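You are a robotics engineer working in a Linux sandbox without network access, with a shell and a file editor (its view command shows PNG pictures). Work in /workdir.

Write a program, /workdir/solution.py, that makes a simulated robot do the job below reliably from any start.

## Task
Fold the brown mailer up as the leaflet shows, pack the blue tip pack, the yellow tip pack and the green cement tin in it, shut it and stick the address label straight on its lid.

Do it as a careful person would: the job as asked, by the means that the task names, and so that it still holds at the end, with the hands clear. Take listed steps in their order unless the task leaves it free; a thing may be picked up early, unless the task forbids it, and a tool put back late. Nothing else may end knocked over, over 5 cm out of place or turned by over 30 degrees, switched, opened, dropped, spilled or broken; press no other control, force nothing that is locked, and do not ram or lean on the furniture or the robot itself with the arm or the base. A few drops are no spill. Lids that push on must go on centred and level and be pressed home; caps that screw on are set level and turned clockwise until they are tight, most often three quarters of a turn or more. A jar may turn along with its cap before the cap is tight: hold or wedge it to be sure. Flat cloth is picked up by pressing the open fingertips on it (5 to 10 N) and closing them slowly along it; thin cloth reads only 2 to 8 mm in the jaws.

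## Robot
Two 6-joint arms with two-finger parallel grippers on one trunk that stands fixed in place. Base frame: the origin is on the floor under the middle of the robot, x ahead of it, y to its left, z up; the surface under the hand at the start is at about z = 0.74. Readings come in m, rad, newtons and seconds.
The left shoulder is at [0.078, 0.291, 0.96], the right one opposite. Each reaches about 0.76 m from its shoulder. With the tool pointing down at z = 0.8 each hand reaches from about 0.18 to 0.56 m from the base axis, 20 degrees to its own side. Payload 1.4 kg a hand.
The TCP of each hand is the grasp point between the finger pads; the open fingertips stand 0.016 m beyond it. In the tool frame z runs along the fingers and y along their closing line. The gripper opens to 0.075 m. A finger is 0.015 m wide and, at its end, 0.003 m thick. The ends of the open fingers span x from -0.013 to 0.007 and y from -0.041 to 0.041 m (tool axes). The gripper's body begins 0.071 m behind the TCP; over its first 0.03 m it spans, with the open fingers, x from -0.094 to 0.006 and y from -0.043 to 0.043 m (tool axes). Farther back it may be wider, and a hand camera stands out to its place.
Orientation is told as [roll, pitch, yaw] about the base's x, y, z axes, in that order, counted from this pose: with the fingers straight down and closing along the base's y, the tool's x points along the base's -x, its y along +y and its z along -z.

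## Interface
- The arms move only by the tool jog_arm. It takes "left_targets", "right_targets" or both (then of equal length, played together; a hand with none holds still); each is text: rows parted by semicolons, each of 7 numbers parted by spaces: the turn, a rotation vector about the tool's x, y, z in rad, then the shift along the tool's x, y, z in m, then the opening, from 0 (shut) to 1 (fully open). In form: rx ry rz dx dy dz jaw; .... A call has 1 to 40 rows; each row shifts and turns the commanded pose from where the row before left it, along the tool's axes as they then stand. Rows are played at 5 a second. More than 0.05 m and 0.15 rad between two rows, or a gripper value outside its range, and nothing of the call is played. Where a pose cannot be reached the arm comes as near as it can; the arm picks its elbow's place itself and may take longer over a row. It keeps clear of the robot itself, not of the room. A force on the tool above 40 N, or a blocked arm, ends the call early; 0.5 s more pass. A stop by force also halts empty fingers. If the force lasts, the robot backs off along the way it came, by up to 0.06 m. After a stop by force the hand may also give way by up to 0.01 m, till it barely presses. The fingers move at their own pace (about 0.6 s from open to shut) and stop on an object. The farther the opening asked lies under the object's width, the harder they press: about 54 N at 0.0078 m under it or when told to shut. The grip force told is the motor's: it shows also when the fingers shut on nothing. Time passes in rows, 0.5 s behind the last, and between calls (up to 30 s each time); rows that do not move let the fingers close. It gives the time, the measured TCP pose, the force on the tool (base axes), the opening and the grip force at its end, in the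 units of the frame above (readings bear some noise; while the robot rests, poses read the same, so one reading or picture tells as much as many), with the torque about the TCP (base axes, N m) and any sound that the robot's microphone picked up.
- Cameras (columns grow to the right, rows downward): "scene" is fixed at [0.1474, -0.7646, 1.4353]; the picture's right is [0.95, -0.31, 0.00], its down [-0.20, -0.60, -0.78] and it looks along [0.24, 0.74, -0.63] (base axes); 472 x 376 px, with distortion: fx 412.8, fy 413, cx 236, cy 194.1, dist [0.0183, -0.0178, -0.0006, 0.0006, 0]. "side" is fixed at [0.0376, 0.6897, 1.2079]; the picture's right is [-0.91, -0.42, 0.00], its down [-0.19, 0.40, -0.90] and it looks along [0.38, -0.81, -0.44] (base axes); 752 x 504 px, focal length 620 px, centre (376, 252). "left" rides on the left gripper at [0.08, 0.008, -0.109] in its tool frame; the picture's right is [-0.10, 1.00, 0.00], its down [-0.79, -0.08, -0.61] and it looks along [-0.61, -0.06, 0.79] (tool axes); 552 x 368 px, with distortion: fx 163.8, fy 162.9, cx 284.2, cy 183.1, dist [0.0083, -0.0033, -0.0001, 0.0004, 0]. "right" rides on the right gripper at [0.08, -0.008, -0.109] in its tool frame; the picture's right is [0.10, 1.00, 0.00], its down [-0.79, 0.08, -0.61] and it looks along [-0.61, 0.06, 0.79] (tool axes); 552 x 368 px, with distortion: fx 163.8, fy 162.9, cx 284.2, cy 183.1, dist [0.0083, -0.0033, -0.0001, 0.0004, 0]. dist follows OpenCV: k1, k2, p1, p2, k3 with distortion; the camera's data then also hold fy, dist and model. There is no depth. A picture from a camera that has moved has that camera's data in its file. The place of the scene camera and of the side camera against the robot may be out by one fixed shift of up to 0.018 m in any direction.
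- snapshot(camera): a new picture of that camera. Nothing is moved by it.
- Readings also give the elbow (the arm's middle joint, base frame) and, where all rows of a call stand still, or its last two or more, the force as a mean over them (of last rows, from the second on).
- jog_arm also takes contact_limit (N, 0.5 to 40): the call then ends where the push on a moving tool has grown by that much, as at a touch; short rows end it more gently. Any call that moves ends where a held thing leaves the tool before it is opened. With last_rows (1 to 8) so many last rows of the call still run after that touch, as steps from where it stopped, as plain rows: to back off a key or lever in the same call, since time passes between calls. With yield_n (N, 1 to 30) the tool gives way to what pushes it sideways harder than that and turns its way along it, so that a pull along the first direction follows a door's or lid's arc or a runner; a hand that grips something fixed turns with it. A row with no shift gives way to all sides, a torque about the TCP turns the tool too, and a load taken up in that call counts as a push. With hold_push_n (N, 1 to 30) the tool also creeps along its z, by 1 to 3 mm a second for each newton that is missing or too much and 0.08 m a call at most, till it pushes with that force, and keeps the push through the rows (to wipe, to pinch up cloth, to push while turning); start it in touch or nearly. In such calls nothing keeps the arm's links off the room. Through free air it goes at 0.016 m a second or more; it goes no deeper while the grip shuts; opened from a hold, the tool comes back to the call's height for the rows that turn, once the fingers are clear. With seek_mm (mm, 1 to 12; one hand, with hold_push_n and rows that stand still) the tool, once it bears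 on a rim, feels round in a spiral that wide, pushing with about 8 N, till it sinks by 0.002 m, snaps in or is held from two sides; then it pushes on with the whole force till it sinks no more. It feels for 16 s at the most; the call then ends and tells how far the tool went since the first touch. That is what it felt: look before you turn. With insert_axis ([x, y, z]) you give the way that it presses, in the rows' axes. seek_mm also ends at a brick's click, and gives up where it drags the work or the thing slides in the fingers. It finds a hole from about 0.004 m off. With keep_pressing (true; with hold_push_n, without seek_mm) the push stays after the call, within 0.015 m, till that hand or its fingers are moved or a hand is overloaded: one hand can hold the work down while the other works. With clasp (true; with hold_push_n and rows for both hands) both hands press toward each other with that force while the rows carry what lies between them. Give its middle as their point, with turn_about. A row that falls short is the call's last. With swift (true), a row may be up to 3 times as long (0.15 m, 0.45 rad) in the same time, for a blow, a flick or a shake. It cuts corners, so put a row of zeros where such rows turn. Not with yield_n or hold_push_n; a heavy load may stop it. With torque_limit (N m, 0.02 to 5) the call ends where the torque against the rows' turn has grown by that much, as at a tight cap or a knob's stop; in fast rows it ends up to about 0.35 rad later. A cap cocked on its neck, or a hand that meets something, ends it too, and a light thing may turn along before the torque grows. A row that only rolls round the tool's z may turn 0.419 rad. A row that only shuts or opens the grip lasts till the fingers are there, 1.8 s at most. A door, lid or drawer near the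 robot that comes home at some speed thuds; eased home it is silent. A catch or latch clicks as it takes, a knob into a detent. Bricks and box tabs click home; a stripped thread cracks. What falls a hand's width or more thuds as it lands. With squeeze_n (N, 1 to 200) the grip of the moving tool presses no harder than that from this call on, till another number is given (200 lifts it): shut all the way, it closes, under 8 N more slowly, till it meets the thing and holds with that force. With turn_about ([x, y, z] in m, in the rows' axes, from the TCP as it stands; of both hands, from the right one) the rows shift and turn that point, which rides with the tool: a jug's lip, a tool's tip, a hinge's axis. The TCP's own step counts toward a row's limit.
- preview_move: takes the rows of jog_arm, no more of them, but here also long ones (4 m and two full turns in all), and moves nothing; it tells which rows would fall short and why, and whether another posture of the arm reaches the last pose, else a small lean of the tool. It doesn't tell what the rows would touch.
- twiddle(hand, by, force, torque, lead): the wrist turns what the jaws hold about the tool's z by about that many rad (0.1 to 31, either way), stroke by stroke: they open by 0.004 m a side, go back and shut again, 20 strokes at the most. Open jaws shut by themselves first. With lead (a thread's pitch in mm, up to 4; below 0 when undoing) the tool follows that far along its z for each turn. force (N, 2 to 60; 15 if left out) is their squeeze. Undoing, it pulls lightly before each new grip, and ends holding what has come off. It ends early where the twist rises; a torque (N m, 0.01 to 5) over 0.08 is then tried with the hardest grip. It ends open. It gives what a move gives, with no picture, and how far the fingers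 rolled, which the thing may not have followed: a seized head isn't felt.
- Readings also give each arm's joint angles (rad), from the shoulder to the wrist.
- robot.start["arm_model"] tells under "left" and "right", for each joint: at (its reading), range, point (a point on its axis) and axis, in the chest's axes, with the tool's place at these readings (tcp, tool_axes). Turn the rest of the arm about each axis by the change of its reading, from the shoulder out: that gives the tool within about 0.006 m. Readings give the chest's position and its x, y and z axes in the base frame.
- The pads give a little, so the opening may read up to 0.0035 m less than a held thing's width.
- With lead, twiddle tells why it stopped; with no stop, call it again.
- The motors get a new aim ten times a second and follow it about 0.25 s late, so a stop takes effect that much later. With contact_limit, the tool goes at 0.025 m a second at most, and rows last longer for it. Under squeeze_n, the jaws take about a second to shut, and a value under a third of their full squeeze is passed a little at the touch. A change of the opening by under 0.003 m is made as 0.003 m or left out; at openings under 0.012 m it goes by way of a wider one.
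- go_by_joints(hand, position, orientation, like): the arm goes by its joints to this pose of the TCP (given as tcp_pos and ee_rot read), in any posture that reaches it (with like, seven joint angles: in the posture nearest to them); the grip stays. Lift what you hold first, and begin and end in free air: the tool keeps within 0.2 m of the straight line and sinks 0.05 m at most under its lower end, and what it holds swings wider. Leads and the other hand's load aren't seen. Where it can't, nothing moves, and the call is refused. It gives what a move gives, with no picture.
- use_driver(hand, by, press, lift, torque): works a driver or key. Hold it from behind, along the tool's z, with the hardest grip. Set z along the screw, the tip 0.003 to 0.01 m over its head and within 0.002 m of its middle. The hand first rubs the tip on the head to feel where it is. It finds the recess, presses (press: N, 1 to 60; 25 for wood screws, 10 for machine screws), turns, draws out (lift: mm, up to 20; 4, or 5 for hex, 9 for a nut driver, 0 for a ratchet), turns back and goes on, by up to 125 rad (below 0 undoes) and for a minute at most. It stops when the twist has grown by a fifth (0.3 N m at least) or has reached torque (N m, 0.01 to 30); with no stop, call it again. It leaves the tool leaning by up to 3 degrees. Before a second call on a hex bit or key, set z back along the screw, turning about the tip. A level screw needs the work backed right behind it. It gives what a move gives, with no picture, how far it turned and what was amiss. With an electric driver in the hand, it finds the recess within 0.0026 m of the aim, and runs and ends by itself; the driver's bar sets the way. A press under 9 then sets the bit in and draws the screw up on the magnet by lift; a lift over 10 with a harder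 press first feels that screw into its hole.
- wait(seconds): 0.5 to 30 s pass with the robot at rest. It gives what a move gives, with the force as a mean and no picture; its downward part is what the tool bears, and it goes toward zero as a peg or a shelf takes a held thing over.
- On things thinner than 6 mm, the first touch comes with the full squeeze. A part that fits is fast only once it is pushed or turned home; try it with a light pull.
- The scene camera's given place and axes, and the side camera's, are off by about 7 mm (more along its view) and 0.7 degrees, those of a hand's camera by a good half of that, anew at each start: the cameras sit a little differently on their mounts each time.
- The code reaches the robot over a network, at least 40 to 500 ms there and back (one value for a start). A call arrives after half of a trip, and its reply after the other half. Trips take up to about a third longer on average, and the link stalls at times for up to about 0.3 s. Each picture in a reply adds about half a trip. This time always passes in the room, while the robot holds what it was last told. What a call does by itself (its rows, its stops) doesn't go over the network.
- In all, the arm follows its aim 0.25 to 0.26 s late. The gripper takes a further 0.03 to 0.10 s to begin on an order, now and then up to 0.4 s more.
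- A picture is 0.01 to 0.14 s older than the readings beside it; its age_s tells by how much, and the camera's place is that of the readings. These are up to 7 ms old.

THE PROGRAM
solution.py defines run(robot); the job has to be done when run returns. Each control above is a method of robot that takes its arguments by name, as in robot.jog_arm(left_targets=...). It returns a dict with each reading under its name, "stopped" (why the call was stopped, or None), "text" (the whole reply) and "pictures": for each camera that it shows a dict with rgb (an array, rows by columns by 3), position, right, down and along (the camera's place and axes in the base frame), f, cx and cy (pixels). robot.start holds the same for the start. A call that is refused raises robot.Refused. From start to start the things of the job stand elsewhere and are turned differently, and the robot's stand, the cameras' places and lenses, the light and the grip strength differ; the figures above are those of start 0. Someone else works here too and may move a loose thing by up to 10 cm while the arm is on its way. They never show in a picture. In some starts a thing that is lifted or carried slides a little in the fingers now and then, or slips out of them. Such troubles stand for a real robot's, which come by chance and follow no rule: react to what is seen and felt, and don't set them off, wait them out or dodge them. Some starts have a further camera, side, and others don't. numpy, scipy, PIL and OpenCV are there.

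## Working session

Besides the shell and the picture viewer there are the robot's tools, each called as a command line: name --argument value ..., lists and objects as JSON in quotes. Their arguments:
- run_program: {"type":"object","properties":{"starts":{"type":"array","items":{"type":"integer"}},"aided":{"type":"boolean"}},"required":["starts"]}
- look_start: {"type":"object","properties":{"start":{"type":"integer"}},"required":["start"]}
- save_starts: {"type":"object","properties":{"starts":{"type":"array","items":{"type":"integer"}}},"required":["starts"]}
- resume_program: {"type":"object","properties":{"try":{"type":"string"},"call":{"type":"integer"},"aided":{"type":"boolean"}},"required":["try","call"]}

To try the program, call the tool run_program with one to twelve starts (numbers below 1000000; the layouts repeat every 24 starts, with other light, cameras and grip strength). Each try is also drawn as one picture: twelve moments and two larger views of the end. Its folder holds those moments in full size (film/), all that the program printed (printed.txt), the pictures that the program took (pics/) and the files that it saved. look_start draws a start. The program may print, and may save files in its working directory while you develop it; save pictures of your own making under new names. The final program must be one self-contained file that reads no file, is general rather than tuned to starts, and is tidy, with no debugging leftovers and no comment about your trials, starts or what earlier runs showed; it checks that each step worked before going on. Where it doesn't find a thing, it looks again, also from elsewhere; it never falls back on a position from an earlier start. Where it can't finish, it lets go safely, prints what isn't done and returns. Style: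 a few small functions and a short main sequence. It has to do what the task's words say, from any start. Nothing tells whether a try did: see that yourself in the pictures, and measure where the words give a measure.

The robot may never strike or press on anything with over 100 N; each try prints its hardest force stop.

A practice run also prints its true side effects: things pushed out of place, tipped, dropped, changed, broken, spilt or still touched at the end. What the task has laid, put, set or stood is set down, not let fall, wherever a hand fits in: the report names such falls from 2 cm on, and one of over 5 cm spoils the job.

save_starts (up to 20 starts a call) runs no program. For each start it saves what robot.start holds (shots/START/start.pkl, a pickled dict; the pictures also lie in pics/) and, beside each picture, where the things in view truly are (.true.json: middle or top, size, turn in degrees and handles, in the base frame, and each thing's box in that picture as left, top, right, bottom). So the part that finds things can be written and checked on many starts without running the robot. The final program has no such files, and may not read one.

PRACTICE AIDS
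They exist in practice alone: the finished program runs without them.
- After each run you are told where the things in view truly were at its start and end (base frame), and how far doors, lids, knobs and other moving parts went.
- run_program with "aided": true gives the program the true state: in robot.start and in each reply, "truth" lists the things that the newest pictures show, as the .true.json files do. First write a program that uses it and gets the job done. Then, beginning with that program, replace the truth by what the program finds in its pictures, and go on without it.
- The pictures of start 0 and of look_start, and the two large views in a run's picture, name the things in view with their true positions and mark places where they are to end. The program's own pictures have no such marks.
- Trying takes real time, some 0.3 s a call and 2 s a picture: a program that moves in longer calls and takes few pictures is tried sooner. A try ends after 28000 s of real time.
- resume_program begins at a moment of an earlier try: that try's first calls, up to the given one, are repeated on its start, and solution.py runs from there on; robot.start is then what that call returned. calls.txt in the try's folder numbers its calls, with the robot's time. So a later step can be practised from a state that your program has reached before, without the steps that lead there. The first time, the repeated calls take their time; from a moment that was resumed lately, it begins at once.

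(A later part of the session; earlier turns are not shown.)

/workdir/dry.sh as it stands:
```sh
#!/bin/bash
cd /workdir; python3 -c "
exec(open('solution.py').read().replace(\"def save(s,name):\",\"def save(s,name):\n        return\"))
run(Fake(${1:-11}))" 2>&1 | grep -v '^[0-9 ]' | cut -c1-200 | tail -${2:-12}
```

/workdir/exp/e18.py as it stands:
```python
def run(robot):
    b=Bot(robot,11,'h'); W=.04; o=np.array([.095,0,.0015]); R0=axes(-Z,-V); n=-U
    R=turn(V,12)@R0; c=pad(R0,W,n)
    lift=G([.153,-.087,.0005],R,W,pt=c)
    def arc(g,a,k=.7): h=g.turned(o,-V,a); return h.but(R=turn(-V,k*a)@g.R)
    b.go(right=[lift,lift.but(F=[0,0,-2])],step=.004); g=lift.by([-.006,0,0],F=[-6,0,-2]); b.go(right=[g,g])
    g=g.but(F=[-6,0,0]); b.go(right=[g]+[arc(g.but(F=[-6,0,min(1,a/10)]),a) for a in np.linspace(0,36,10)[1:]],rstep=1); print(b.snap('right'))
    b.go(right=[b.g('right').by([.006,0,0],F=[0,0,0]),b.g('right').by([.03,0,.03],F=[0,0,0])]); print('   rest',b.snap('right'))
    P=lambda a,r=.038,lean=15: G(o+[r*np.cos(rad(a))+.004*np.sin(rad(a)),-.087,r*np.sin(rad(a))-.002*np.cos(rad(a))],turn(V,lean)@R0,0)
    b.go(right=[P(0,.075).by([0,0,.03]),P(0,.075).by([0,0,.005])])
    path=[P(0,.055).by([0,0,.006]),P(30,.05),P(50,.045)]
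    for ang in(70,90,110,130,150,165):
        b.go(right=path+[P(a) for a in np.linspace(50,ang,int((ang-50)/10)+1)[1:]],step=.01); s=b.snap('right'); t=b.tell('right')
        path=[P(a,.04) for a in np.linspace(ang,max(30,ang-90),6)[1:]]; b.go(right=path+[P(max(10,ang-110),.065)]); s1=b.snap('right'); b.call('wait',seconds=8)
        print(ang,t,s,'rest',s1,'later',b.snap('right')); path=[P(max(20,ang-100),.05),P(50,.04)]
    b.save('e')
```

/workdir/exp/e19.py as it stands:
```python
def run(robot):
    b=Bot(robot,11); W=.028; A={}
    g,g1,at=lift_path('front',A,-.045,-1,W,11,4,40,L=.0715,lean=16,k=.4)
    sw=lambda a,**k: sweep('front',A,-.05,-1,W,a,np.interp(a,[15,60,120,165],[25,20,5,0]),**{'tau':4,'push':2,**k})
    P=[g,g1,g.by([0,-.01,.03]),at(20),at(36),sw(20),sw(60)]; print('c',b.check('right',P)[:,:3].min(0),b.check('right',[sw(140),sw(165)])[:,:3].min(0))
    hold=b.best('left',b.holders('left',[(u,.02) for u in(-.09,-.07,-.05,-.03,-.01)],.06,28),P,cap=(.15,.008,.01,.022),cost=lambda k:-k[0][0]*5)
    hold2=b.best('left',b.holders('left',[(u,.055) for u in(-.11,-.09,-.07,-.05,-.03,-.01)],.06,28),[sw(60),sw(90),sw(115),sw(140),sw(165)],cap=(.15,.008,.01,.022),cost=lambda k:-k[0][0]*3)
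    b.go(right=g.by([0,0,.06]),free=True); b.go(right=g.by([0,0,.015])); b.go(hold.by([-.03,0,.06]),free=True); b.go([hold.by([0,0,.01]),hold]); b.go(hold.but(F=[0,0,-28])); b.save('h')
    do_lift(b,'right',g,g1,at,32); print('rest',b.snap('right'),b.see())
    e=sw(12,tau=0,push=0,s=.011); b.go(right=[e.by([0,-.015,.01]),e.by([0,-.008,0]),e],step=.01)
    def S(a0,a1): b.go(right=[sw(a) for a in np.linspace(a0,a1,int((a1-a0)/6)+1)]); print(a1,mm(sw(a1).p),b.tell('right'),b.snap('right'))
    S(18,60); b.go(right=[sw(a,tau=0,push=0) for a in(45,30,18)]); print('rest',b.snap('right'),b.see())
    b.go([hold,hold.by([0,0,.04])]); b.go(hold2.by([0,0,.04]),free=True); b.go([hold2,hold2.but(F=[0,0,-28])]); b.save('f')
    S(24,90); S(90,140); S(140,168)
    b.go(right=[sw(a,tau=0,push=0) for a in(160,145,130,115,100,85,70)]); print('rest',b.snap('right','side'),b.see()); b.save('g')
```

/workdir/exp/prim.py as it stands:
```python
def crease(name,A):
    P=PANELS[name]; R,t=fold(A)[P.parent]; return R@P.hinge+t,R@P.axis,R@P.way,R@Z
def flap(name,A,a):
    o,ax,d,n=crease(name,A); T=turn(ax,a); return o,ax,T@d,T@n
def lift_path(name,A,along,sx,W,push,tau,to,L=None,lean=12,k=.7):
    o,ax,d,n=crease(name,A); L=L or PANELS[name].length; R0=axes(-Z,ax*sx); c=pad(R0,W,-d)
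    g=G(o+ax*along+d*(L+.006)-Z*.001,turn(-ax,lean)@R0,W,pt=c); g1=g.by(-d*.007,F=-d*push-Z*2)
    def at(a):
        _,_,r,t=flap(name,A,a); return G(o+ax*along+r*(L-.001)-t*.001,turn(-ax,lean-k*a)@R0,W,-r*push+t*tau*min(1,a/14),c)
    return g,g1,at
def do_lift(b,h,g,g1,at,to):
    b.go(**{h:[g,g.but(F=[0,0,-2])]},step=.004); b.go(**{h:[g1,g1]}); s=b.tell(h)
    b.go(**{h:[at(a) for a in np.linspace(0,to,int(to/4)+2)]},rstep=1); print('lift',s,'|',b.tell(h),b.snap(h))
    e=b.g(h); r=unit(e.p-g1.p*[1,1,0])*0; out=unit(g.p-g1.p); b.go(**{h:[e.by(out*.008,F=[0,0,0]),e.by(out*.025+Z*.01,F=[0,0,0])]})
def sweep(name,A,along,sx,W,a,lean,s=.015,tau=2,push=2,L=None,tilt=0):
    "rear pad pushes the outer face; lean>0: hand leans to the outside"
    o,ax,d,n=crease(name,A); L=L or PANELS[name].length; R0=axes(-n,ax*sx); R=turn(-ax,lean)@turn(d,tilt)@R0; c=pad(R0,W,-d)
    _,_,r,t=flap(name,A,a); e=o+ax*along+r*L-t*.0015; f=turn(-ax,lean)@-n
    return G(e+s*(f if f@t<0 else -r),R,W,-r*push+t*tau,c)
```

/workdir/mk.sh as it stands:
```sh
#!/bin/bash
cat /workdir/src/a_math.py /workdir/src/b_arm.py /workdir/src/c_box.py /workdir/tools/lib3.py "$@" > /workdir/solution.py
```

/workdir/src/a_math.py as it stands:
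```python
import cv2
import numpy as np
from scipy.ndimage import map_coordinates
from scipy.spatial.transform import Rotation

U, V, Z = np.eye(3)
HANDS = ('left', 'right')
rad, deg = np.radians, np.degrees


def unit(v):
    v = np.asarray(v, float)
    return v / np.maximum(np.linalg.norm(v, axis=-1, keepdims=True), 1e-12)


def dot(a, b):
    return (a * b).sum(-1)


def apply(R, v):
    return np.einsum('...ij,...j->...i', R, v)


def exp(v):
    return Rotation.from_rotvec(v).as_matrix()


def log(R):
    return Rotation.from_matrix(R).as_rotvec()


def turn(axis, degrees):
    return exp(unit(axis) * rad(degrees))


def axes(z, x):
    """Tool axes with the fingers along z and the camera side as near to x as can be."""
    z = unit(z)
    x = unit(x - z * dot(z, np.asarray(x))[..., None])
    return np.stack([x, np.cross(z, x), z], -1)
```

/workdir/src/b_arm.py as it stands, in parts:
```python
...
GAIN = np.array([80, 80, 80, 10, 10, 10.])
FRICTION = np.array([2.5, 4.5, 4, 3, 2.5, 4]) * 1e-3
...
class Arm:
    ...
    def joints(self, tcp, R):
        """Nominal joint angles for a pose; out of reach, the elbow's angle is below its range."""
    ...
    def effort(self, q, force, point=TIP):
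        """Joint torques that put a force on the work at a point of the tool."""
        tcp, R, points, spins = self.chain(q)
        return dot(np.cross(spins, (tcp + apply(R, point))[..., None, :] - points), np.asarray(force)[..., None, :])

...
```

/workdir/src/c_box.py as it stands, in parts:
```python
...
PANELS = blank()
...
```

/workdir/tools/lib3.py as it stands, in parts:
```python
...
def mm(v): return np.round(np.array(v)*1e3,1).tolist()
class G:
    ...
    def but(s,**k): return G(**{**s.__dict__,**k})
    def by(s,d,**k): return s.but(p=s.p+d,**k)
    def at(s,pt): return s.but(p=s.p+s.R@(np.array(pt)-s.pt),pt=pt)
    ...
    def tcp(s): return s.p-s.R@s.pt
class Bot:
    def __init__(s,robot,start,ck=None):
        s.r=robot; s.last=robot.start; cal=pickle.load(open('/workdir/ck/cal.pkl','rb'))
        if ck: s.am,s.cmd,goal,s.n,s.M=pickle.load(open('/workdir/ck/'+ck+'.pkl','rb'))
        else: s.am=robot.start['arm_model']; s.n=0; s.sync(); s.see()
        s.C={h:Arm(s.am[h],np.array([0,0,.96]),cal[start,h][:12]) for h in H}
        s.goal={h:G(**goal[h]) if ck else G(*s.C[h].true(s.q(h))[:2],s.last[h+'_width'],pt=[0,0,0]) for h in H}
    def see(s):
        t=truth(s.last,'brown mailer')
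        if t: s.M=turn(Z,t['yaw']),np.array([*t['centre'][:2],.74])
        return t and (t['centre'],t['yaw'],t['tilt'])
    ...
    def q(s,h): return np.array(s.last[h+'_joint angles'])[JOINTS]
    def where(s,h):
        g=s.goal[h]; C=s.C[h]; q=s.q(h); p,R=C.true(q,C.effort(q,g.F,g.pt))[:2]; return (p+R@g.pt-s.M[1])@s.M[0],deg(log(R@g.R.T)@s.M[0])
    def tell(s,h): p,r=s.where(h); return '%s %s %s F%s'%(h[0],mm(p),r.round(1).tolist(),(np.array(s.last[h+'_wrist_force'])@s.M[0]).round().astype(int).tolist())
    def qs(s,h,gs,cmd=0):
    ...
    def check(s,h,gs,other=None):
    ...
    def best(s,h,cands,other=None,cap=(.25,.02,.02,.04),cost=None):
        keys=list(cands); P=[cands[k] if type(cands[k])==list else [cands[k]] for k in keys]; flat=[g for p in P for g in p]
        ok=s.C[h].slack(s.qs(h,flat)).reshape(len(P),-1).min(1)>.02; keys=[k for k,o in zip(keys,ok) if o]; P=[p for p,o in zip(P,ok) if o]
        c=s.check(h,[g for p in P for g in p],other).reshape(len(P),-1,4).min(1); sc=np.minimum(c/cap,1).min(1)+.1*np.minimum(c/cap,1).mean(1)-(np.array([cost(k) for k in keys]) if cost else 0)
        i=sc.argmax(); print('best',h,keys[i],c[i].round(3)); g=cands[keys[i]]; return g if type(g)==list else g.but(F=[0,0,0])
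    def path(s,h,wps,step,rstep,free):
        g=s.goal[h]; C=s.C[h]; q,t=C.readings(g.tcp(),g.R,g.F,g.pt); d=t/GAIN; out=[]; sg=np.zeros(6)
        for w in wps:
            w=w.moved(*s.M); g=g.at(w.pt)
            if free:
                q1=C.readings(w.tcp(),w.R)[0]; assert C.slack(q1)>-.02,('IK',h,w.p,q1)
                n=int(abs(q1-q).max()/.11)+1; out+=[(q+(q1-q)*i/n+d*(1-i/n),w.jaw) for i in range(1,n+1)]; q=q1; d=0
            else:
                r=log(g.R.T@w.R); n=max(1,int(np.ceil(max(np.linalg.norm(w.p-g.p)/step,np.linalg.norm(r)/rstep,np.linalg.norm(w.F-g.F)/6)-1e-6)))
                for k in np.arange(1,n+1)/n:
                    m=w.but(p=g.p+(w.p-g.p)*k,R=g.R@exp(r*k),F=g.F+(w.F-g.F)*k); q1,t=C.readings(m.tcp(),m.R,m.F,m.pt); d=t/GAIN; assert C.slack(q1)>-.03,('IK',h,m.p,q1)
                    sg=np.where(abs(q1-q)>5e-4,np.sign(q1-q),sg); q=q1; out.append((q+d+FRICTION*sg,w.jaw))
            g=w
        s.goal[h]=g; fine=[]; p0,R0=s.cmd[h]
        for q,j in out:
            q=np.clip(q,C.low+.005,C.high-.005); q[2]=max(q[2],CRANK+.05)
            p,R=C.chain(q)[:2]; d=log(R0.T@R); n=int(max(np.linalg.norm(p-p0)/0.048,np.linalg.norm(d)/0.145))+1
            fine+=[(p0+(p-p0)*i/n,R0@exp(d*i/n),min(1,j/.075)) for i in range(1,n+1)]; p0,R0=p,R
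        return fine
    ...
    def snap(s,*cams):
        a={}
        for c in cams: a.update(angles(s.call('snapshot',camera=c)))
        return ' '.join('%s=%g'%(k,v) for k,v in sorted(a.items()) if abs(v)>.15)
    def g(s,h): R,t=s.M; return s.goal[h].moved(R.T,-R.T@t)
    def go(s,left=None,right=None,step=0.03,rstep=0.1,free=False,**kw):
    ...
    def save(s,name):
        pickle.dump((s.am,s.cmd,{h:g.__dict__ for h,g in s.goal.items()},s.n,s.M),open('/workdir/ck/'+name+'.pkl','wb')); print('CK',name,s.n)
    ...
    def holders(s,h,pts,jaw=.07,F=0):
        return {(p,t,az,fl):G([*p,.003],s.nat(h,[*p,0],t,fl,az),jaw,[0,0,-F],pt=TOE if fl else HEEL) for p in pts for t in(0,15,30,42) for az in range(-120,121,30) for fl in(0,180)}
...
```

```bash
cd /workdir && python3 - <<'EOF'
s=open('tools/lib3.py').read()
s=s.replace("""r.round(1).tolist(),(np.array(s.last[h+'_wrist_force'])@s.M[0]).round().astype(int).tolist())""","""r.round().astype(int).tolist(),s.force(h).round(1).tolist())
    def force(s,h):
        C=s.C[h]; q=s.q(h); d=C.joints(*s.cmd[h])-q; J=np.array([C.effort(q,e,s.goal[h].pt) for e in np.eye(3)]).T/GAIN[:,None]/FRICTION[:,None]
        return np.linalg.lstsq(J,d/FRICTION,rcond=None)[0]@s.M[0]""")
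s=s.replace("np.linalg.norm(w.F-g.F)/6)","np.linalg.norm(w.F-g.F)/s.fstep)").replace("class Bot:\n","class Bot:\n    fstep=6\n")
open('tools/lib3.py','w').write(s)
s=open('exp/prim.py').read()
a=s.index('def do_lift'); b=s.index('def sweep')
s=s[:a]+'''def do_lift(b,h,g,g1,at,to,stops=()):
    out=unit(g.p-g1.p); b.fstep=1.5
    b.go(**{h:[g,g.but(F=[0,0,-3]),g1.but(F=-out*3-Z*3),g1.but(F=g1.F-Z)]},step=.003); print('push',b.tell(h)); a0=0
    for a1 in (*stops,to):
        b.go(**{h:[at(a) for a in np.linspace(a0,a1,int((a1-a0)/3)+2)]},rstep=1); print('lift',a1,b.tell(h),b.snap(h)); a0=a1
    b.fstep=6; e=b.g(h); b.go(**{h:[e.by(out*.008,F=[0,0,0]),e.by(out*.025+Z*.01,F=[0,0,0])]})
'''+s[b:]
open('exp/prim.py','w').write(s)
s=open('exp/e19.py').read()
s=s.replace("Bot(robot,11)","Bot(robot,11,'h')").replace("W,11,4,40,L=.0715,lean=16,k=.4","W,9.5,3.5,40,L=.0715,lean=13,k=.35").replace("at,32)","at,32,(10,20))")
i=s.index("    b.go(right=g.by([0,0,.06])"); j=s.index("    do_lift"); s=s[:i]+"    hold=b.g('left').but(F=[0,0,0]); b.go(right=g.by([0,0,.01]))\n"+s[j:]
s=s.replace("print('rest',b.snap('right'),b.see())\n    e=","r=b.snap('right'); print('rest',r,b.see())\n    if 'fw' not in r and not isinstance(robot,Fake): return\n    e=")
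open('exp/e20.py','w').write(s)
EOF
./mk.sh exp/prim.py exp/e20.py && ./dry.sh 11 30 | head -4
```

```text
c [0.759  0.0352 0.0424] [0.6099 0.0551 0.1952]
best left ((-0.01, 0.02), 30, -60, 180) [0.16  0.006 0.216 0.022]
best left ((-0.09, 0.055), 42, -90, 0) [0.265 0.022 0.256 0.026]
push r [124.3, -94.7, 197.9] [-9, 7, -83] F[-16.3, 6.2, -138.0]
```

resume_program --try "runs/032_start11" --call 5 --aided true

```text
start 11: the program ran to its end; ended at 26 s after 10 calls; force stops 0; side effects: parcel is still touched; picture: runs/033_start11/film.png
truly, at the start (base frame, m): brown mailer middle [0.421, -0.001, 0.741], turned -98.0 degrees; blue tip pack middle [0.369, 0.274, 0.749], turned -116.0 degrees; brown mailer inside top [0.425, -0.001, 0.743], turned -98.0 degrees; yellow tip pack middle [0.551, 0.285, 0.749], turned 166.0 degrees; green cement tin middle [0.632, 0.184, 0.748], turned 66.0 degrees; address label middle [0.54, -0.367, 0.815], turned -99.0 degrees; brown mailer right front ear middle [0.313, -0.107, 0.741], turned to -0.0 degrees (shut 90.0, open 0.0); brown mailer right outer wall middle [0.402, -0.135, 0.741], turned to -0.0 degrees (shut 90.0, open 0.0); brown mailer right wall top middle [0.396, -0.174, 0.741], turned to 0.0 degrees (shut 90.0, open 0.0); brown mailer right inner wall middle [0.391, -0.213, 0.741], turned to 0.0 degrees (shut 90.0, open 0.0); brown mailer front wall middle [0.329, 0.012, 0.741], turned to -0.0 degrees (shut 90.0, open 0.0); brown mailer right back ear middle [0.495, -0.133, 0.741], turned to 0.0 degrees (shut 90.0, open 0.0); brown mailer back wall middle [0.513, -0.014, 0.741], turned to -0.0 degrees (shut 90.0, open 0.0); brown mailer left front ear middle [0.347, 0.131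, 0.741], turned to -0.0 degrees (shut 90.0, open 0.0); brown mailer right lid wing middle [0.587, -0.139, 0.741], turned to 0.0 degrees (shut 90.0, open 0.0); brown mailer left outer wall middle [0.439, 0.133, 0.741], turned to -0.0 degrees (shut 90.0, open 0.0)
truly, at the end (base frame, m): brown mailer middle [0.429, 0.003, 0.741], turned -95.0 degrees; blue tip pack middle [0.369, 0.274, 0.749], turned -116.0 degrees; brown mailer inside top [0.433, 0.003, 0.743], turned -95.0 degrees; yellow tip pack middle [0.551, 0.285, 0.749], turned 166.0 degrees; green cement tin middle [0.632, 0.184, 0.748], turned 66.0 degrees; address label middle [0.54, -0.367, 0.815], turned -99.0 degrees; brown mailer back wall middle [0.522, -0.006, 0.742], turned to 0.0 degrees (shut 90.0, open 0.0); brown mailer front wall middle [0.336, 0.012, 0.741], turned to 0.0 degrees (shut 90.0, open 0.0); brown mailer right front ear middle [0.326, -0.108, 0.742], turned to 0.0 degrees (shut 90.0, open 0.0); brown mailer left outer wall middle [0.441, 0.137, 0.742], turned to 0.0 degrees (shut 90.0, open 0.0); brown mailer left back ear middle [0.531, 0.114, 0.742], turned to 0.0 degrees (shut 90.0, open 0.0); brown mailer right outer wall middle [0.416, -0.131, 0.742], turned to 0.1 degrees (shut 90.0, open 0.0); brown mailer right back ear middle [0.509, -0.125, 0.742], turned to 0.0 degrees (shut 90.0, open 0.0); brown mailer left front ear middle [0.349, 0.131, 0.742], turned to 0.0 degrees (shut 90.0, open 0.0); brown mailer left wall top middle [0.445, 0.177, 0.742], turned to -0.0 degrees (shut 90.0, open 0.0); brown mailer lid middle [0.612, -0.014, 0.742], turned to -0.0 degrees (shut 90.0, open 0.0)
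truly, parts that move: brown mailer right front ear turns from 90 (shut) to 0 (open) degrees: -0 at the start, -0 to -0 on the way, 0 at the end; brown mailer right outer wall turns from 90 (shut) to 0 (open) degrees: -0 at the start, -0 to 0.1 on the way, 0.1 at the end; brown mailer right wall top turns from 90 (shut) to 0 (open) degrees: 0 at the start, 0 to 0 on the way, 0 at the end; brown mailer right inner wall turns from 90 (shut) to 0 (open) degrees: 0 at the start, 0 to 0 on the way, 0 at the end; brown mailer front wall turns from 90 (shut) to 0 (open) degrees: -0 at the start, -0 to 0.1 on the way, 0 at the end; brown mailer right back ear turns from 90 (shut) to 0 (open) degrees: 0 at the start, 0 to 0 on the way, 0 at the end; brown mailer back wall turns from 90 (shut) to 0 (open) degrees: -0 at the start, -0 to -0 on the way, 0 at the end; brown mailer left front ear turns from 90 (shut) to 0 (open) degrees: -0 at the start, -0 to -0 on the way, 0 at the end
c [0.759  0.0352 0.0424] [0.6099 0.0551 0.1952]
best left ((-0.01, 0.02), 30, -60, 180) [0.16  0.006 0.216 0.022]
best left ((-0.09, 0.055), 42, -90, 0) [0.265 0.022 0.256 0.026]
push r [45.7, -122.1, 0.6] [1, 0, 0] F[-0.1, 8.7, -3.0]
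lift 10 r [40.8, -82.7, 21.7] [8, 2, -1] F[-0.0, 1.3, 4.2] 
lift 20 r [31.3, -63.0, 39.7] [13, 3, -1] F[0.2, -0.6, 0.8] 
lift 32 r [31.5, -57.1, 46.1] [12, 3, -1] F[0.1, 0.2, -0.8] 
rest  ([0.429, 0.003, 0.741], -95.0, 0)
```

```bash
cd /workdir && cat > exp/e21.py <<'EOF'
def run(robot):
    b=Bot(robot,11); W=.04; A={}
    g,g1,at=lift_path('front',A,-.05,-1,W,10,0,40,L=.0715,lean=12,k=.3)
    P=[g,g1,g.by([0,-.01,.03]),at(20),at(36)]
    c=b.holders('left',[(u,.02) for u in(-.09,-.07,-.05,-.03,-.01)],.07,28); c={k:v.but(F=[0,-10,-28]) for k,v in c.items()}
    hold=b.best('left',c,P,cap=(.15,.008,.01,.018),cost=lambda k:-k[0][0]*3)
    b.go(right=g.by([0,0,.06]),free=True); b.go(right=g.by([0,0,.015])); b.go(hold.by([-.03,0,.06]),free=True); b.go([hold.by([0,0,.01]),hold]); b.go(hold.but(F=[0,0,-28])); b.save('h')
    for push in(5,8,11):
        g,g1,at=lift_path('front',A,-.05,-1,W,push,0,40,L=.0715,lean=12,k=.3); b.fstep=1.5
        b.go(right=[g.by([0,0,.01]),g,g.but(F=[0,0,-3]),g1.but(F=[0,3,-3])],step=.003); hold=b.g('left')
        b.go(hold.but(F=[0,3-push,-28]),g1); print('push',push,b.tell('right'),b.tell('left')); b.go(right=at(0))
        for a in range(5,60,5):
            b.go(right=[at(a-2.5),at(a)],rstep=1); p=b.where('right')[0]-[0,-.0563,.0005]; th=np.arctan2(p[2],-p[1]); F=b.force('right')
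            if np.hypot(*p[1:])<.06: print('slip',a); break
            print(a,'ang %.1f r %.1f rad %.1f tan %.1f'%(deg(th),np.hypot(*p[1:])*1e3,F[1]*np.cos(th)-F[2]*np.sin(th),F[1]*np.sin(th)+F[2]*np.cos(th)))
        b.fstep=6; b.go(hold.but(F=[0,0,-28]),b.g('right').by([0,-.008,.003],F=[0,0,0])); b.go(right=g.by([0,-.01,.02])); print('rest',b.snap('right'),b.see())
EOF
./mk.sh exp/prim.py exp/e21.py && ./dry.sh 11 30 | head -2
```

```text
best left ((-0.07, 0.02), 42, -90, 0) [0.255 0.021 0.212 0.024]
push 5 r [118.6, -93.6, 197.4] [-8, 7, -83] F[-22.3, -0.1, -137.0] l [-524.3, -198.1, 202.3] [-33, 40, 114] F[6.7, 33.0, -20.8]
```

run_program --starts '[11]' --aided true

```text
start 11: the program ran to its end; ended at 52 s after 36 calls; force stops 0; side effects: parcel is still touched; picture: runs/034_start11/film.png
truly, at the start (base frame, m): brown mailer middle [0.421, -0.001, 0.741], turned -98.0 degrees; blue tip pack middle [0.369, 0.274, 0.749], turned -116.0 degrees; brown mailer inside top [0.425, -0.001, 0.743], turned -98.0 degrees; yellow tip pack middle [0.551, 0.285, 0.749], turned 166.0 degrees; green cement tin middle [0.632, 0.184, 0.748], turned 66.0 degrees; address label middle [0.54, -0.367, 0.815], turned -99.0 degrees; brown mailer right front ear middle [0.313, -0.107, 0.741], turned to -0.0 degrees (shut 90.0, open 0.0); brown mailer right outer wall middle [0.402, -0.135, 0.741], turned to -0.0 degrees (shut 90.0, open 0.0); brown mailer right wall top middle [0.396, -0.174, 0.741], turned to 0.0 degrees (shut 90.0, open 0.0); brown mailer right inner wall middle [0.391, -0.213, 0.741], turned to 0.0 degrees (shut 90.0, open 0.0); brown mailer front wall middle [0.329, 0.012, 0.741], turned to -0.0 degrees (shut 90.0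, open 0.0); brown mailer right back ear middle [0.495, -0.133, 0.741], turned to 0.0 degrees (shut 90.0, open 0.0); brown mailer back wall middle [0.513, -0.014, 0.741], turned to -0.0 degrees (shut 90.0, open 0.0); brown mailer left front ear middle [0.347, 0.131, 0.741], turned to -0.0 degrees (shut 90.0, open 0.0); brown mailer right lid wing middle [0.587, -0.139, 0.741], turned to 0.0 degrees (shut 90.0, open 0.0); brown mailer left outer wall middle [0.439, 0.133, 0.741], turned to -0.0 degrees (shut 90.0, open 0.0)
truly, at the end (base frame, m): brown mailer middle [0.431, -0.004, 0.741], turned -92.0 degrees; blue tip pack middle [0.369, 0.274, 0.749], turned -116.0 degrees; brown mailer inside top [0.435, -0.004, 0.743], turned -92.0 degrees; yellow tip pack middle [0.551, 0.285, 0.749], turned 166.0 degrees; green cement tin middle [0.632, 0.184, 0.748], turned 66.0 degrees; address label middle [0.54, -0.367, 0.815], turned -99.0 degrees; brown mailer left outer wall middle [0.435, 0.131, 0.742], turned to 0.0 degrees (shut 90.0, open 0.0); brown mailer front wall middle [0.339, -0.001, 0.742], turned to 0.0 degrees (shut 90.0, open 0.0); brown mailer left back ear middle [0.526, 0.113, 0.742], turned to 0.0 degrees (shut 90.0, open 0.0); brown mailer left wall top middle [0.437, 0.171, 0.742], turned to -0.0 degrees (shut 90.0, open 0.0); brown mailer right front ear middle [0.336, -0.122, 0.742], turned to -0.0 degrees (shut 90.0, open 0.0); brown mailer back wall middle [0.524, -0.007, 0.742], turned to 0.0 degrees (shut 90.0, open 0.0); brown mailer left front ear middle [0.343, 0.119, 0.742], turned to 0.0 degrees (shut 90.0, open 0.0); brown mailer left inner wall middle [0.438, 0.21, 0.742], turned to -0.0 degrees (shut 90.0, open 0.0); brown mailer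 left lid wing middle [0.619, 0.104, 0.742], turned to 0.0 degrees (shut 90.0, open 0.0); brown mailer right outer wall middle [0.427, -0.139, 0.742], turned to 0.0 degrees (shut 90.0, open 0.0)
truly, parts that move: brown mailer right front ear turns from 90 (shut) to 0 (open) degrees: -0 at the start, -0 to -0 on the way, -0 at the end; brown mailer right outer wall turns from 90 (shut) to 0 (open) degrees: -0 at the start, -0 to -0 on the way, 0 at the end; brown mailer right wall top turns from 90 (shut) to 0 (open) degrees: 0 at the start, 0 to 0 on the way, 0 at the end; brown mailer right inner wall turns from 90 (shut) to 0 (open) degrees: 0 at the start, 0 to 0 on the way, 0 at the end; brown mailer front wall turns from 90 (shut) to 0 (open) degrees: -0 at the start, -0 to 13.2 on the way, 0 at the end; brown mailer right back ear turns from 90 (shut) to 0 (open) degrees: 0 at the start, 0 to 0 on the way, 0 at the end; brown mailer back wall turns from 90 (shut) to 0 (open) degrees: -0 at the start, -0 to -0 on the way, 0 at the end; brown mailer left front ear turns from 90 (shut) to 0 (open) degrees: -0 at the start, -0 to -0 on the way, 0 at the end
best left ((-0.07, 0.02), 42, -90, 0) [0.255 0.021 0.212 0.024]
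CK h 5
push 5 r [50.6, -127.8, 0.5] [0, 0, 0] F[-0.1, 5.0, -2.2] l [-68.2, 19.6, 2.5] [0, 0, 0] F[-0.5, -0.3, -28.8]
5 ang 1.6 r 71.6 rad 4.4 tan 3.3
10 ang 6.1 r 71.3 rad 4.0 tan 3.7
15 ang 10.0 r 71.1 rad 3.6 tan 3.9
slip 20
rest  ([0.421, -0.001, 0.741], -98.0, 0)
push 8 r [51.4, -127.2, 0.0] [0, 0, 0] F[-0.1, 8.0, -1.6] l [-67.2, 18.2, 2.4] [0, 0, 0] F[-0.9, -3.4, -28.4]
5 ang 2.1 r 69.0 rad 6.6 tan 2.9
10 ang 7.1 r 68.0 rad 6.2 tan 3.0
15 ang 10.9 r 67.7 rad 6.0 tan 3.5
20 ang 14.2 r 67.8 rad 5.3 tan 4.2
slip 25
rest fw=0.2 ([0.424, -0.002, 0.741], -96.0, 0)
push 11 r [56.8, -122.7, 0.9] [2, -1, 0] F[-0.8, 9.7, -1.8] l [-68.1, 16.7, -0.9] [-1, 1, 0] F[-1.4, -6.7, -27.1]
5 ang 4.2 r 62.7 rad 8.3 tan 2.3
10 ang 8.1 r 61.4 rad 7.6 tan 3.3
15 ang 12.8 r 61.6 rad 7.4 tan 3.1
slip 20
rest  ([0.431, -0.004, 0.741], -92.0, 0)
```

```bash
cd /workdir && cat > exp/e22.py <<'EOF'
def run(robot):
    b=Bot(robot,11,'h'); W=.04; A={}
    for push,lean,k,da in((7,12,0,4),(7,22,1,4),(7,12,1,4),(7,12,1,12)):
        g,g1,at=lift_path('front',A,-.05,-1,W,push,0,40,L=.0715,lean=lean,k=k); b.fstep=1.5
        b.go(right=[g.by([0,0,.01]),g,g.but(F=[0,0,-3]),g1.but(F=[0,3,-3])],step=.003); hold=b.g('left')
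        b.go(hold.but(F=[0,2-push,-28]),g1); b.go(right=at(0)); out=[]; print('push',push,lean,k,b.tell('right'))
        for a in range(da,45,da):
            if b.check('right',[at(a)],[b.g('left')])[0,3]<.01: out.append('near'); break
            b.go(right=[at(x) for x in np.arange(a-da+4,a+1,4)],rstep=1); p=b.where('right')[0]-[0,-.0563,.0005]; th=np.arctan2(p[2],-p[1]); F=b.force('right')
            if np.hypot(*p[1:])<.06: out.append('slip'); break
            out.append('%.0f/%.1f/%.1f'%(deg(th),F[1]*np.cos(th)-F[2]*np.sin(th),F[1]*np.sin(th)+F[2]*np.cos(th)))
        print(' '.join(out),b.snap('right') if out[-1]!='slip' else '')
        b.fstep=6; b.go(hold.but(F=[0,0,-28]),b.g('right').by([0,-.008,.003],F=[0,0,0])); b.go(right=g.by([0,-.01,.02])); print('rest',b.snap('right'),b.see())
EOF
./mk.sh exp/prim.py exp/e22.py && ./dry.sh 11 30 | head -2
```

```text
push 7 12 0 r [118.6, -94.3, 197.2] [-8, 7, -83] F[-20.8, 2.3, -134.8]
rest  ([0.421, -0.001, 0.741], -98.0, 0)
```

resume_program --try "runs/034_start11" --call 5 --aided true

```text
start 11: the program ran to its end; ended at 64 s after 42 calls; force stops 0; side effects: parcel is still touched; picture: runs/035_start11/film.png
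truly, at the start (base frame, m): brown mailer middle [0.421, -0.001, 0.741], turned -98.0 degrees; blue tip pack middle [0.369, 0.274, 0.749], turned -116.0 degrees; brown mailer inside top [0.425, -0.001, 0.743], turned -98.0 degrees; yellow tip pack middle [0.551, 0.285, 0.749], turned 166.0 degrees; green cement tin middle [0.632, 0.184, 0.748], turned 66.0 degrees; address label middle [0.54, -0.367, 0.815], turned -99.0 degrees; brown mailer right front ear middle [0.313, -0.107, 0.741], turned to -0.0 degrees (shut 90.0, open 0.0); brown mailer right outer wall middle [0.402, -0.135, 0.741], turned to -0.0 degrees (shut 90.0, open 0.0); brown mailer right wall top middle [0.396, -0.174, 0.741], turned to 0.0 degrees (shut 90.0, open 0.0); brown mailer right inner wall middle [0.391, -0.213, 0.741], turned to 0.0 degrees (shut 90.0, open 0.0); brown mailer front wall middle [0.329, 0.012, 0.741], turned to -0.0 degrees (shut 90.0, open 0.0); brown mailer right back ear middle [0.495, -0.133, 0.741], turned to 0.0 degrees (shut 90.0, open 0.0); brown mailer back wall middle [0.513, -0.014, 0.741], turned to -0.0 degrees (shut 90.0, open 0.0); brown mailer left front ear middle [0.347, 0.131, 0.741], turned to -0.0 degrees (shut 90.0, open 0.0); brown mailer right lid wing middle [0.587, -0.139, 0.741], turned to 0.0 degrees (shut 90.0, open 0.0); brown mailer left outer wall middle [0.439, 0.133, 0.741], turned to -0.0 degrees (shut 90.0, open 0.0)
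truly, at the end (base frame, m): brown mailer middle [0.424, -0.002, 0.741], turned -96.0 degrees; blue tip pack middle [0.369, 0.274, 0.749], turned -116.0 degrees; brown mailer inside top [0.428, -0.003, 0.743], turned -96.0 degrees; yellow tip pack middle [0.551, 0.285, 0.749], turned 166.0 degrees; green cement tin middle [0.632, 0.184, 0.748], turned 66.0 degrees; address label middle [0.54, -0.367, 0.815], turned -99.0 degrees; brown mailer left outer wall middle [0.438, 0.132, 0.742], turned to 0.0 degrees (shut 90.0, open 0.0); brown mailer front wall middle [0.332, 0.007, 0.742], turned to 0.2 degrees (shut 90.0, open 0.0); brown mailer left back ear middle [0.528, 0.107, 0.742], turned to 0.0 degrees (shut 90.0, open 0.0); brown mailer right front ear middle [0.32, -0.112, 0.742], turned to -0.0 degrees (shut 90.0, open 0.0); brown mailer left wall top middle [0.442, 0.171, 0.742], turned to -0.0 degrees (shut 90.0, open 0.0); brown mailer back wall middle [0.517, -0.012, 0.741], turned to 0.0 degrees (shut 90.0, open 0.0); brown mailer left front ear middle [0.345, 0.127, 0.742], turned to -0.0 degrees (shut 90.0, open 0.0); brown mailer left inner wall middle [0.446, 0.21, 0.742], turned to -0.0 degrees (shut 90.0, open 0.0); brown mailer right outer wall middle [0.41, -0.137, 0.742], turned to 0.0 degrees (shut 90.0, open 0.0); brown mailer left lid wing middle [0.619, 0.092, 0.742], turned to 0.0 degrees (shut 90.0, open 0.0)
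truly, parts that move: brown mailer right front ear turns from 90 (shut) to 0 (open) degrees: -0 at the start, -0 to -0 on the way, -0 at the end; brown mailer right outer wall turns from 90 (shut) to 0 (open) degrees: -0 at the start, -0 to -0 on the way, 0 at the end; brown mailer right wall top turns from 90 (shut) to 0 (open) degrees: 0 at the start, 0 to 0 on the way, 0 at the end; brown mailer right inner wall turns from 90 (shut) to 0 (open) degrees: 0 at the start, 0 to 0 on the way, 0 at the end; brown mailer front wall turns from 90 (shut) to 0 (open) degrees: -0 at the start, -0 to 12.6 on the way, 0.2 at the end; brown mailer right back ear turns from 90 (shut) to 0 (open) degrees: 0 at the start, 0 to 0 on the way, 0 at the end; brown mailer back wall turns from 90 (shut) to 0 (open) degrees: -0 at the start, -0 to -0 on the way, 0 at the end; brown mailer left front ear turns from 90 (shut) to 0 (open) degrees: -0 at the start, -0 to -0 on the way, -0 at the end
push 7 12 0 r [51.1, -127.2, 0.9] [0, 0, 0] F[0.0, 7.0, -0.0]
2/6.5/2.2 5/6.2/2.6 7/5.7/3.2 9/5.1/4.7 slip 
rest  ([0.421, -0.001, 0.741], -98.0, 0)
push 7 22 1 r [49.5, -126.8, 0.9] [0, 0, 0] F[0.0, 7.1, -0.3]
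3/6.5/0.9 6/6.7/0.6 9/5.8/2.2 slip 
rest  ([0.422, -0.001, 0.741], -97.0, 0)
push 7 12 1 r [51.0, -128.0, 0.7] [0, 0, 0] F[-0.1, 7.0, -0.3]
3/6.8/0.1 6/6.7/1.1 8/6.4/2.3 10/6.4/2.7 13/6.2/3.7 17/4.6/3.6 slip 
rest fw=0.2 ([0.423, -0.002, 0.741], -97.0, 0)
push 7 12 1 r [50.8, -128.1, 0.2] [0, 0, 0] F[0.1, 7.0, 0.3]
8/6.4/2.3 slip 
rest fw=0.2 ([0.424, -0.002, 0.741], -96.0, 0)
```

```bash
cd /workdir && cat > exp/e23.py <<'EOF'
def run(robot):
    b=Bot(robot,11,'e'); o=np.array([.095,0,.0015]); R0=axes(-Z,-V)
    P=lambda a,r=.04,off=-.004,lean=0: G(o+[r*np.cos(rad(a))+off*np.sin(rad(a)),-.087,r*np.sin(rad(a))-.5*off*np.cos(rad(a))],turn(V,lean)@R0,0)
    g=b.g('right'); b.go(right=[g.by([0,0,.04]),P(115).by([0,0,.04]),P(115)])
    for ang in(65,45,20,0):
        b.go(right=[P(a) for a in np.linspace(90,ang,int((90-ang)/8)+2)],step=.01); s=b.snap('right'); t=b.tell('right')
        b.go(right=[P(a) for a in np.linspace(ang,110,6)]); print(ang,t,s,'rest',b.snap('right'))
EOF
./mk.sh exp/e23.py && ./dry.sh 11 3; cat runs/030_start11/calls.txt | tail -2 | cut -c1-150
```

```text
47 104.3 s wait
48 104.5 s snapshot
```

resume_program --try "runs/030_start11" --call 48 --aided true

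```text
start 11: the program ran to its end; ended at 126 s after 17 calls; force stops 0; side effects: parcel is still touched; parcel front is still touched; picture: runs/036_start11/film.png
truly, at the start (base frame, m): brown mailer middle [0.421, -0.001, 0.741], turned -98.0 degrees; blue tip pack middle [0.369, 0.274, 0.749], turned -116.0 degrees; brown mailer inside top [0.425, -0.001, 0.743], turned -98.0 degrees; yellow tip pack middle [0.551, 0.285, 0.749], turned 166.0 degrees; green cement tin middle [0.632, 0.184, 0.748], turned 66.0 degrees; address label middle [0.54, -0.367, 0.815], turned -99.0 degrees; brown mailer right front ear middle [0.313, -0.107, 0.741], turned to -0.0 degrees (shut 90.0, open 0.0); brown mailer right outer wall middle [0.402, -0.135, 0.741], turned to -0.0 degrees (shut 90.0, open 0.0); brown mailer right wall top middle [0.396, -0.174, 0.741], turned to 0.0 degrees (shut 90.0, open 0.0); brown mailer right inner wall middle [0.391, -0.213, 0.741], turned to 0.0 degrees (shut 90.0, open 0.0); brown mailer front wall middle [0.329, 0.012, 0.741], turned to -0.0 degrees (shut 90.0, open 0.0); brown mailer right back ear middle [0.495, -0.133, 0.741], turned to 0.0 degrees (shut 90.0, open 0.0); brown mailer back wall middle [0.513, -0.014, 0.741], turned to -0.0 degrees (shut 90.0, open 0.0); brown mailer left front ear middle [0.347, 0.131, 0.741], turned to -0.0 degrees (shut 90.0, open 0.0); brown mailer right lid wing middle [0.587, -0.139, 0.741], turned to 0.0 degrees (shut 90.0, open 0.0); brown mailer left outer wall middle [0.439, 0.133, 0.741], turned to -0.0 degrees (shut 90.0, open 0.0)
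truly, at the end (base frame, m): brown mailer middle [0.421, -0.001, 0.742], turned -98.0 degrees; blue tip pack middle [0.369, 0.274, 0.749], turned -116.0 degrees; brown mailer inside top [0.425, -0.002, 0.743], turned -98.0 degrees; yellow tip pack middle [0.551, 0.285, 0.749], turned 166.0 degrees; green cement tin middle [0.632, 0.184, 0.748], turned 66.0 degrees; address label middle [0.54, -0.367, 0.815], turned -99.0 degrees; brown mailer left front ear middle [0.347, 0.131, 0.742], turned to 0.0 degrees (shut 90.0, open 0.0); brown mailer right front ear middle [0.314, -0.103, 0.755], turned to 32.3 degrees (shut 90.0, open 0.0); brown mailer front wall middle [0.329, 0.012, 0.741], turned to -0.0 degrees (shut 90.0, open 0.0); brown mailer left outer wall middle [0.44, 0.133, 0.742], turned to 0.0 degrees (shut 90.0, open 0.0); brown mailer right outer wall middle [0.402, -0.135, 0.742], turned to -0.0 degrees (shut 90.0, open 0.0); brown mailer left wall top middle [0.445, 0.172, 0.742], turned to -0.0 degrees (shut 90.0, open 0.0); brown mailer right wall top middle [0.396, -0.174, 0.742], turned to -0.0 degrees (shut 90.0, open 0.0); brown mailer left inner wall middle [0.451, 0.211, 0.742], turned to -0.0 degrees (shut 90.0, open 0.0); brown mailer right inner wall middle [0.391, -0.213, 0.742], turned to 0.0 degrees (shut 90.0, open 0.0); brown mailer left back ear middle [0.528, 0.105, 0.742], turned to 0.0 degrees (shut 90.0, open 0.0)
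truly, parts that move: brown mailer right front ear turns from 90 (shut) to 0 (open) degrees: -0 at the start, -0 to 163.3 on the way, 32.3 at the end; brown mailer right outer wall turns from 90 (shut) to 0 (open) degrees: -0 at the start, -0 to -0 on the way, -0 at the end; brown mailer right wall top turns from 90 (shut) to 0 (open) degrees: 0 at the start, 0 to 0 on the way, -0 at the end; brown mailer right inner wall turns from 90 (shut) to 0 (open) degrees: 0 at the start, 0 to 0 on the way, 0 at the end; brown mailer front wall turns from 90 (shut) to 0 (open) degrees: -0 at the start, -0 to -0 on the way, -0 at the end; brown mailer right back ear turns from 90 (shut) to 0 (open) degrees: 0 at the start, 0 to 0 on the way, 0 at the end; brown mailer back wall turns from 90 (shut) to 0 (open) degrees: -0 at the start, -0 to -0 on the way, -0 at the end; brown mailer left front ear turns from 90 (shut) to 0 (open) degrees: -0 at the start, -0 to -0 on the way, 0 at the end
65 r [107.6, -87.6, 36.0] [0, 0, 0] F[0.2, 0.4, 1.6] rfe=66.6 rest rfe=66.6
45 r [118.7, -87.3, 29.7] [0, 0, 0] F[0.2, 0.4, 1.3] rfe=46.3 rest rfe=65.5
20 r [129.9, -86.6, 17.8] [0, 0, 0] F[0.1, -0.2, -1.2] rfe=22.9 rest rfe=52.6
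0 r [133.7, -87.4, 4.5] [0, 0, 0] F[0.1, -0.1, -1.1] rfe=3 rest rfe=32.3
```

```bash
cd /workdir
python3 - <<'EOF'
s=open('exp/prim.py').read()
s=s.replace("o,ax,d,n=crease(name,A); L=L or PANELS[name].length; R0=axes(-Z,ax*sx)","o,ax,d,n=crease(name,A); L=L or PANELS[name].length; R0=axes(-Z,ax*sx)")
s=s.replace("def crease(name,A):\n","def crease(name,A):\n    if name=='rock': return PANELS['back'].hinge,-U,-V,Z\n")
s+='''
def place(b,h,hold,F=28,up=.04):
    g=b.g(h)
    if g.F.any(): b.go(**{h:[g.but(F=[0,0,0]),g.by([0,0,up],F=[0,0,0])]})
    b.go(**{h:hold.by([0,0,up])},free=True); b.go(**{h:[hold,hold.but(F=[0,0,-F])]})
'''
open('exp/prim.py','w').write(s)
EOF
cat > exp/e24.py <<'EOF'
def run(robot):
    b=Bot(robot,11); W=.04; A={}; cap=(.15,.008,.01,.022)
    g,g1,at=lift_path('rock',A,-.035,-1,W,6.5,1.8,40,L=.184,lean=12,k=.7)
    sw=lambda a,W=.075,**k: sweep('front',A,-.05,-1,W,a,np.interp(a,[15,60,120,165],[25,20,5,0]),**{'tau':3,'push':2,**k})
    holdA=b.best('left',b.holders('left',[(u,.1) for u in(-.07,-.05,-.03,-.01)],.05,22),[g,g1,at(15),at(32),sw(12)],cap=cap,cost=lambda k:-k[0][0]*3)
    holdB=b.best('left',b.holders('left',[(u,0) for u in(-.07,-.05,-.03,-.01)],.05,22),[sw(12),sw(30),sw(60)],cap=cap,cost=lambda k:-k[0][0]*3)
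    holdC=b.best('left',b.holders('left',[(u,.05) for u in(-.11,-.09,-.07,-.05,-.03,-.01)],.04,22),[sw(a,.03) for a in(60,90,115,140,168)],cap=cap,cost=lambda k:-k[0][0]*3)
    b.go(right=g.by([0,0,.06]),free=True); b.go(right=g.by([0,0,.015])); place(b,'left',holdA,22); b.save('h')
    do_lift(b,'right',g,g1,at,30,(10,20)); print('rest',b.snap('right'),b.see()); b.snap('side')
    e=sw(12,tau=0,push=0,s=.015); b.go(right=[e.by([0,-.025,.06]),e.by([0,-.02,0]),e],step=.01); print(b.tell('right'))
    place(b,'left',holdB,22); print('on base',b.snap('right'),b.see(),b.tell('right')); b.save('i')
    def S(a0,a1,W): b.go(right=[sw(a,W) for a in np.linspace(a0,a1,int((a1-a0)/6)+1)]); print(a1,mm(sw(a1).p),b.tell('right'),b.snap('right'))
    S(14,32,.075); S(32,62,.075); b.go(right=[sw(a,tau=0,push=0) for a in(45,30,18)]); b.go(right=sw(18,.03,tau=0,push=0)); print('rest',b.snap('right'),b.see())
    place(b,'left',holdC,22); b.save('f')
    S(24,90,.03); S(90,140,.03); S(140,170,.03)
    b.go(right=[sw(a,.03,tau=0,push=0) for a in(160,145,130,115,100,85,70)]); print('rest',b.snap('right','side'),b.see()); b.save('g')
EOF
./mk.sh exp/prim.py exp/e24.py && ./dry.sh 11 40 | grep -v '^lift\|^push\|^rest' | head -6
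```

```text
best left ((-0.05, 0.1), 42, -60, 0) [0.896 0.022 0.299 0.026]
best left ((-0.07, 0), 42, -90, 0) [0.246 0.024 0.204 0.021]
best left ((-0.11, 0.05), 42, -90, 0) [0.259 0.023 0.263 0.035]
r [100.8, -92.7, 196.0] [-18, 17, -82] F[-34.5, -4.8, -159.4]
on base  ([0.421, -0.001, 0.741], -98.0, 0) r [100.8, -92.7, 196.0] [-18, 17, -82] F[-34.5, -4.8, -159.4]
```

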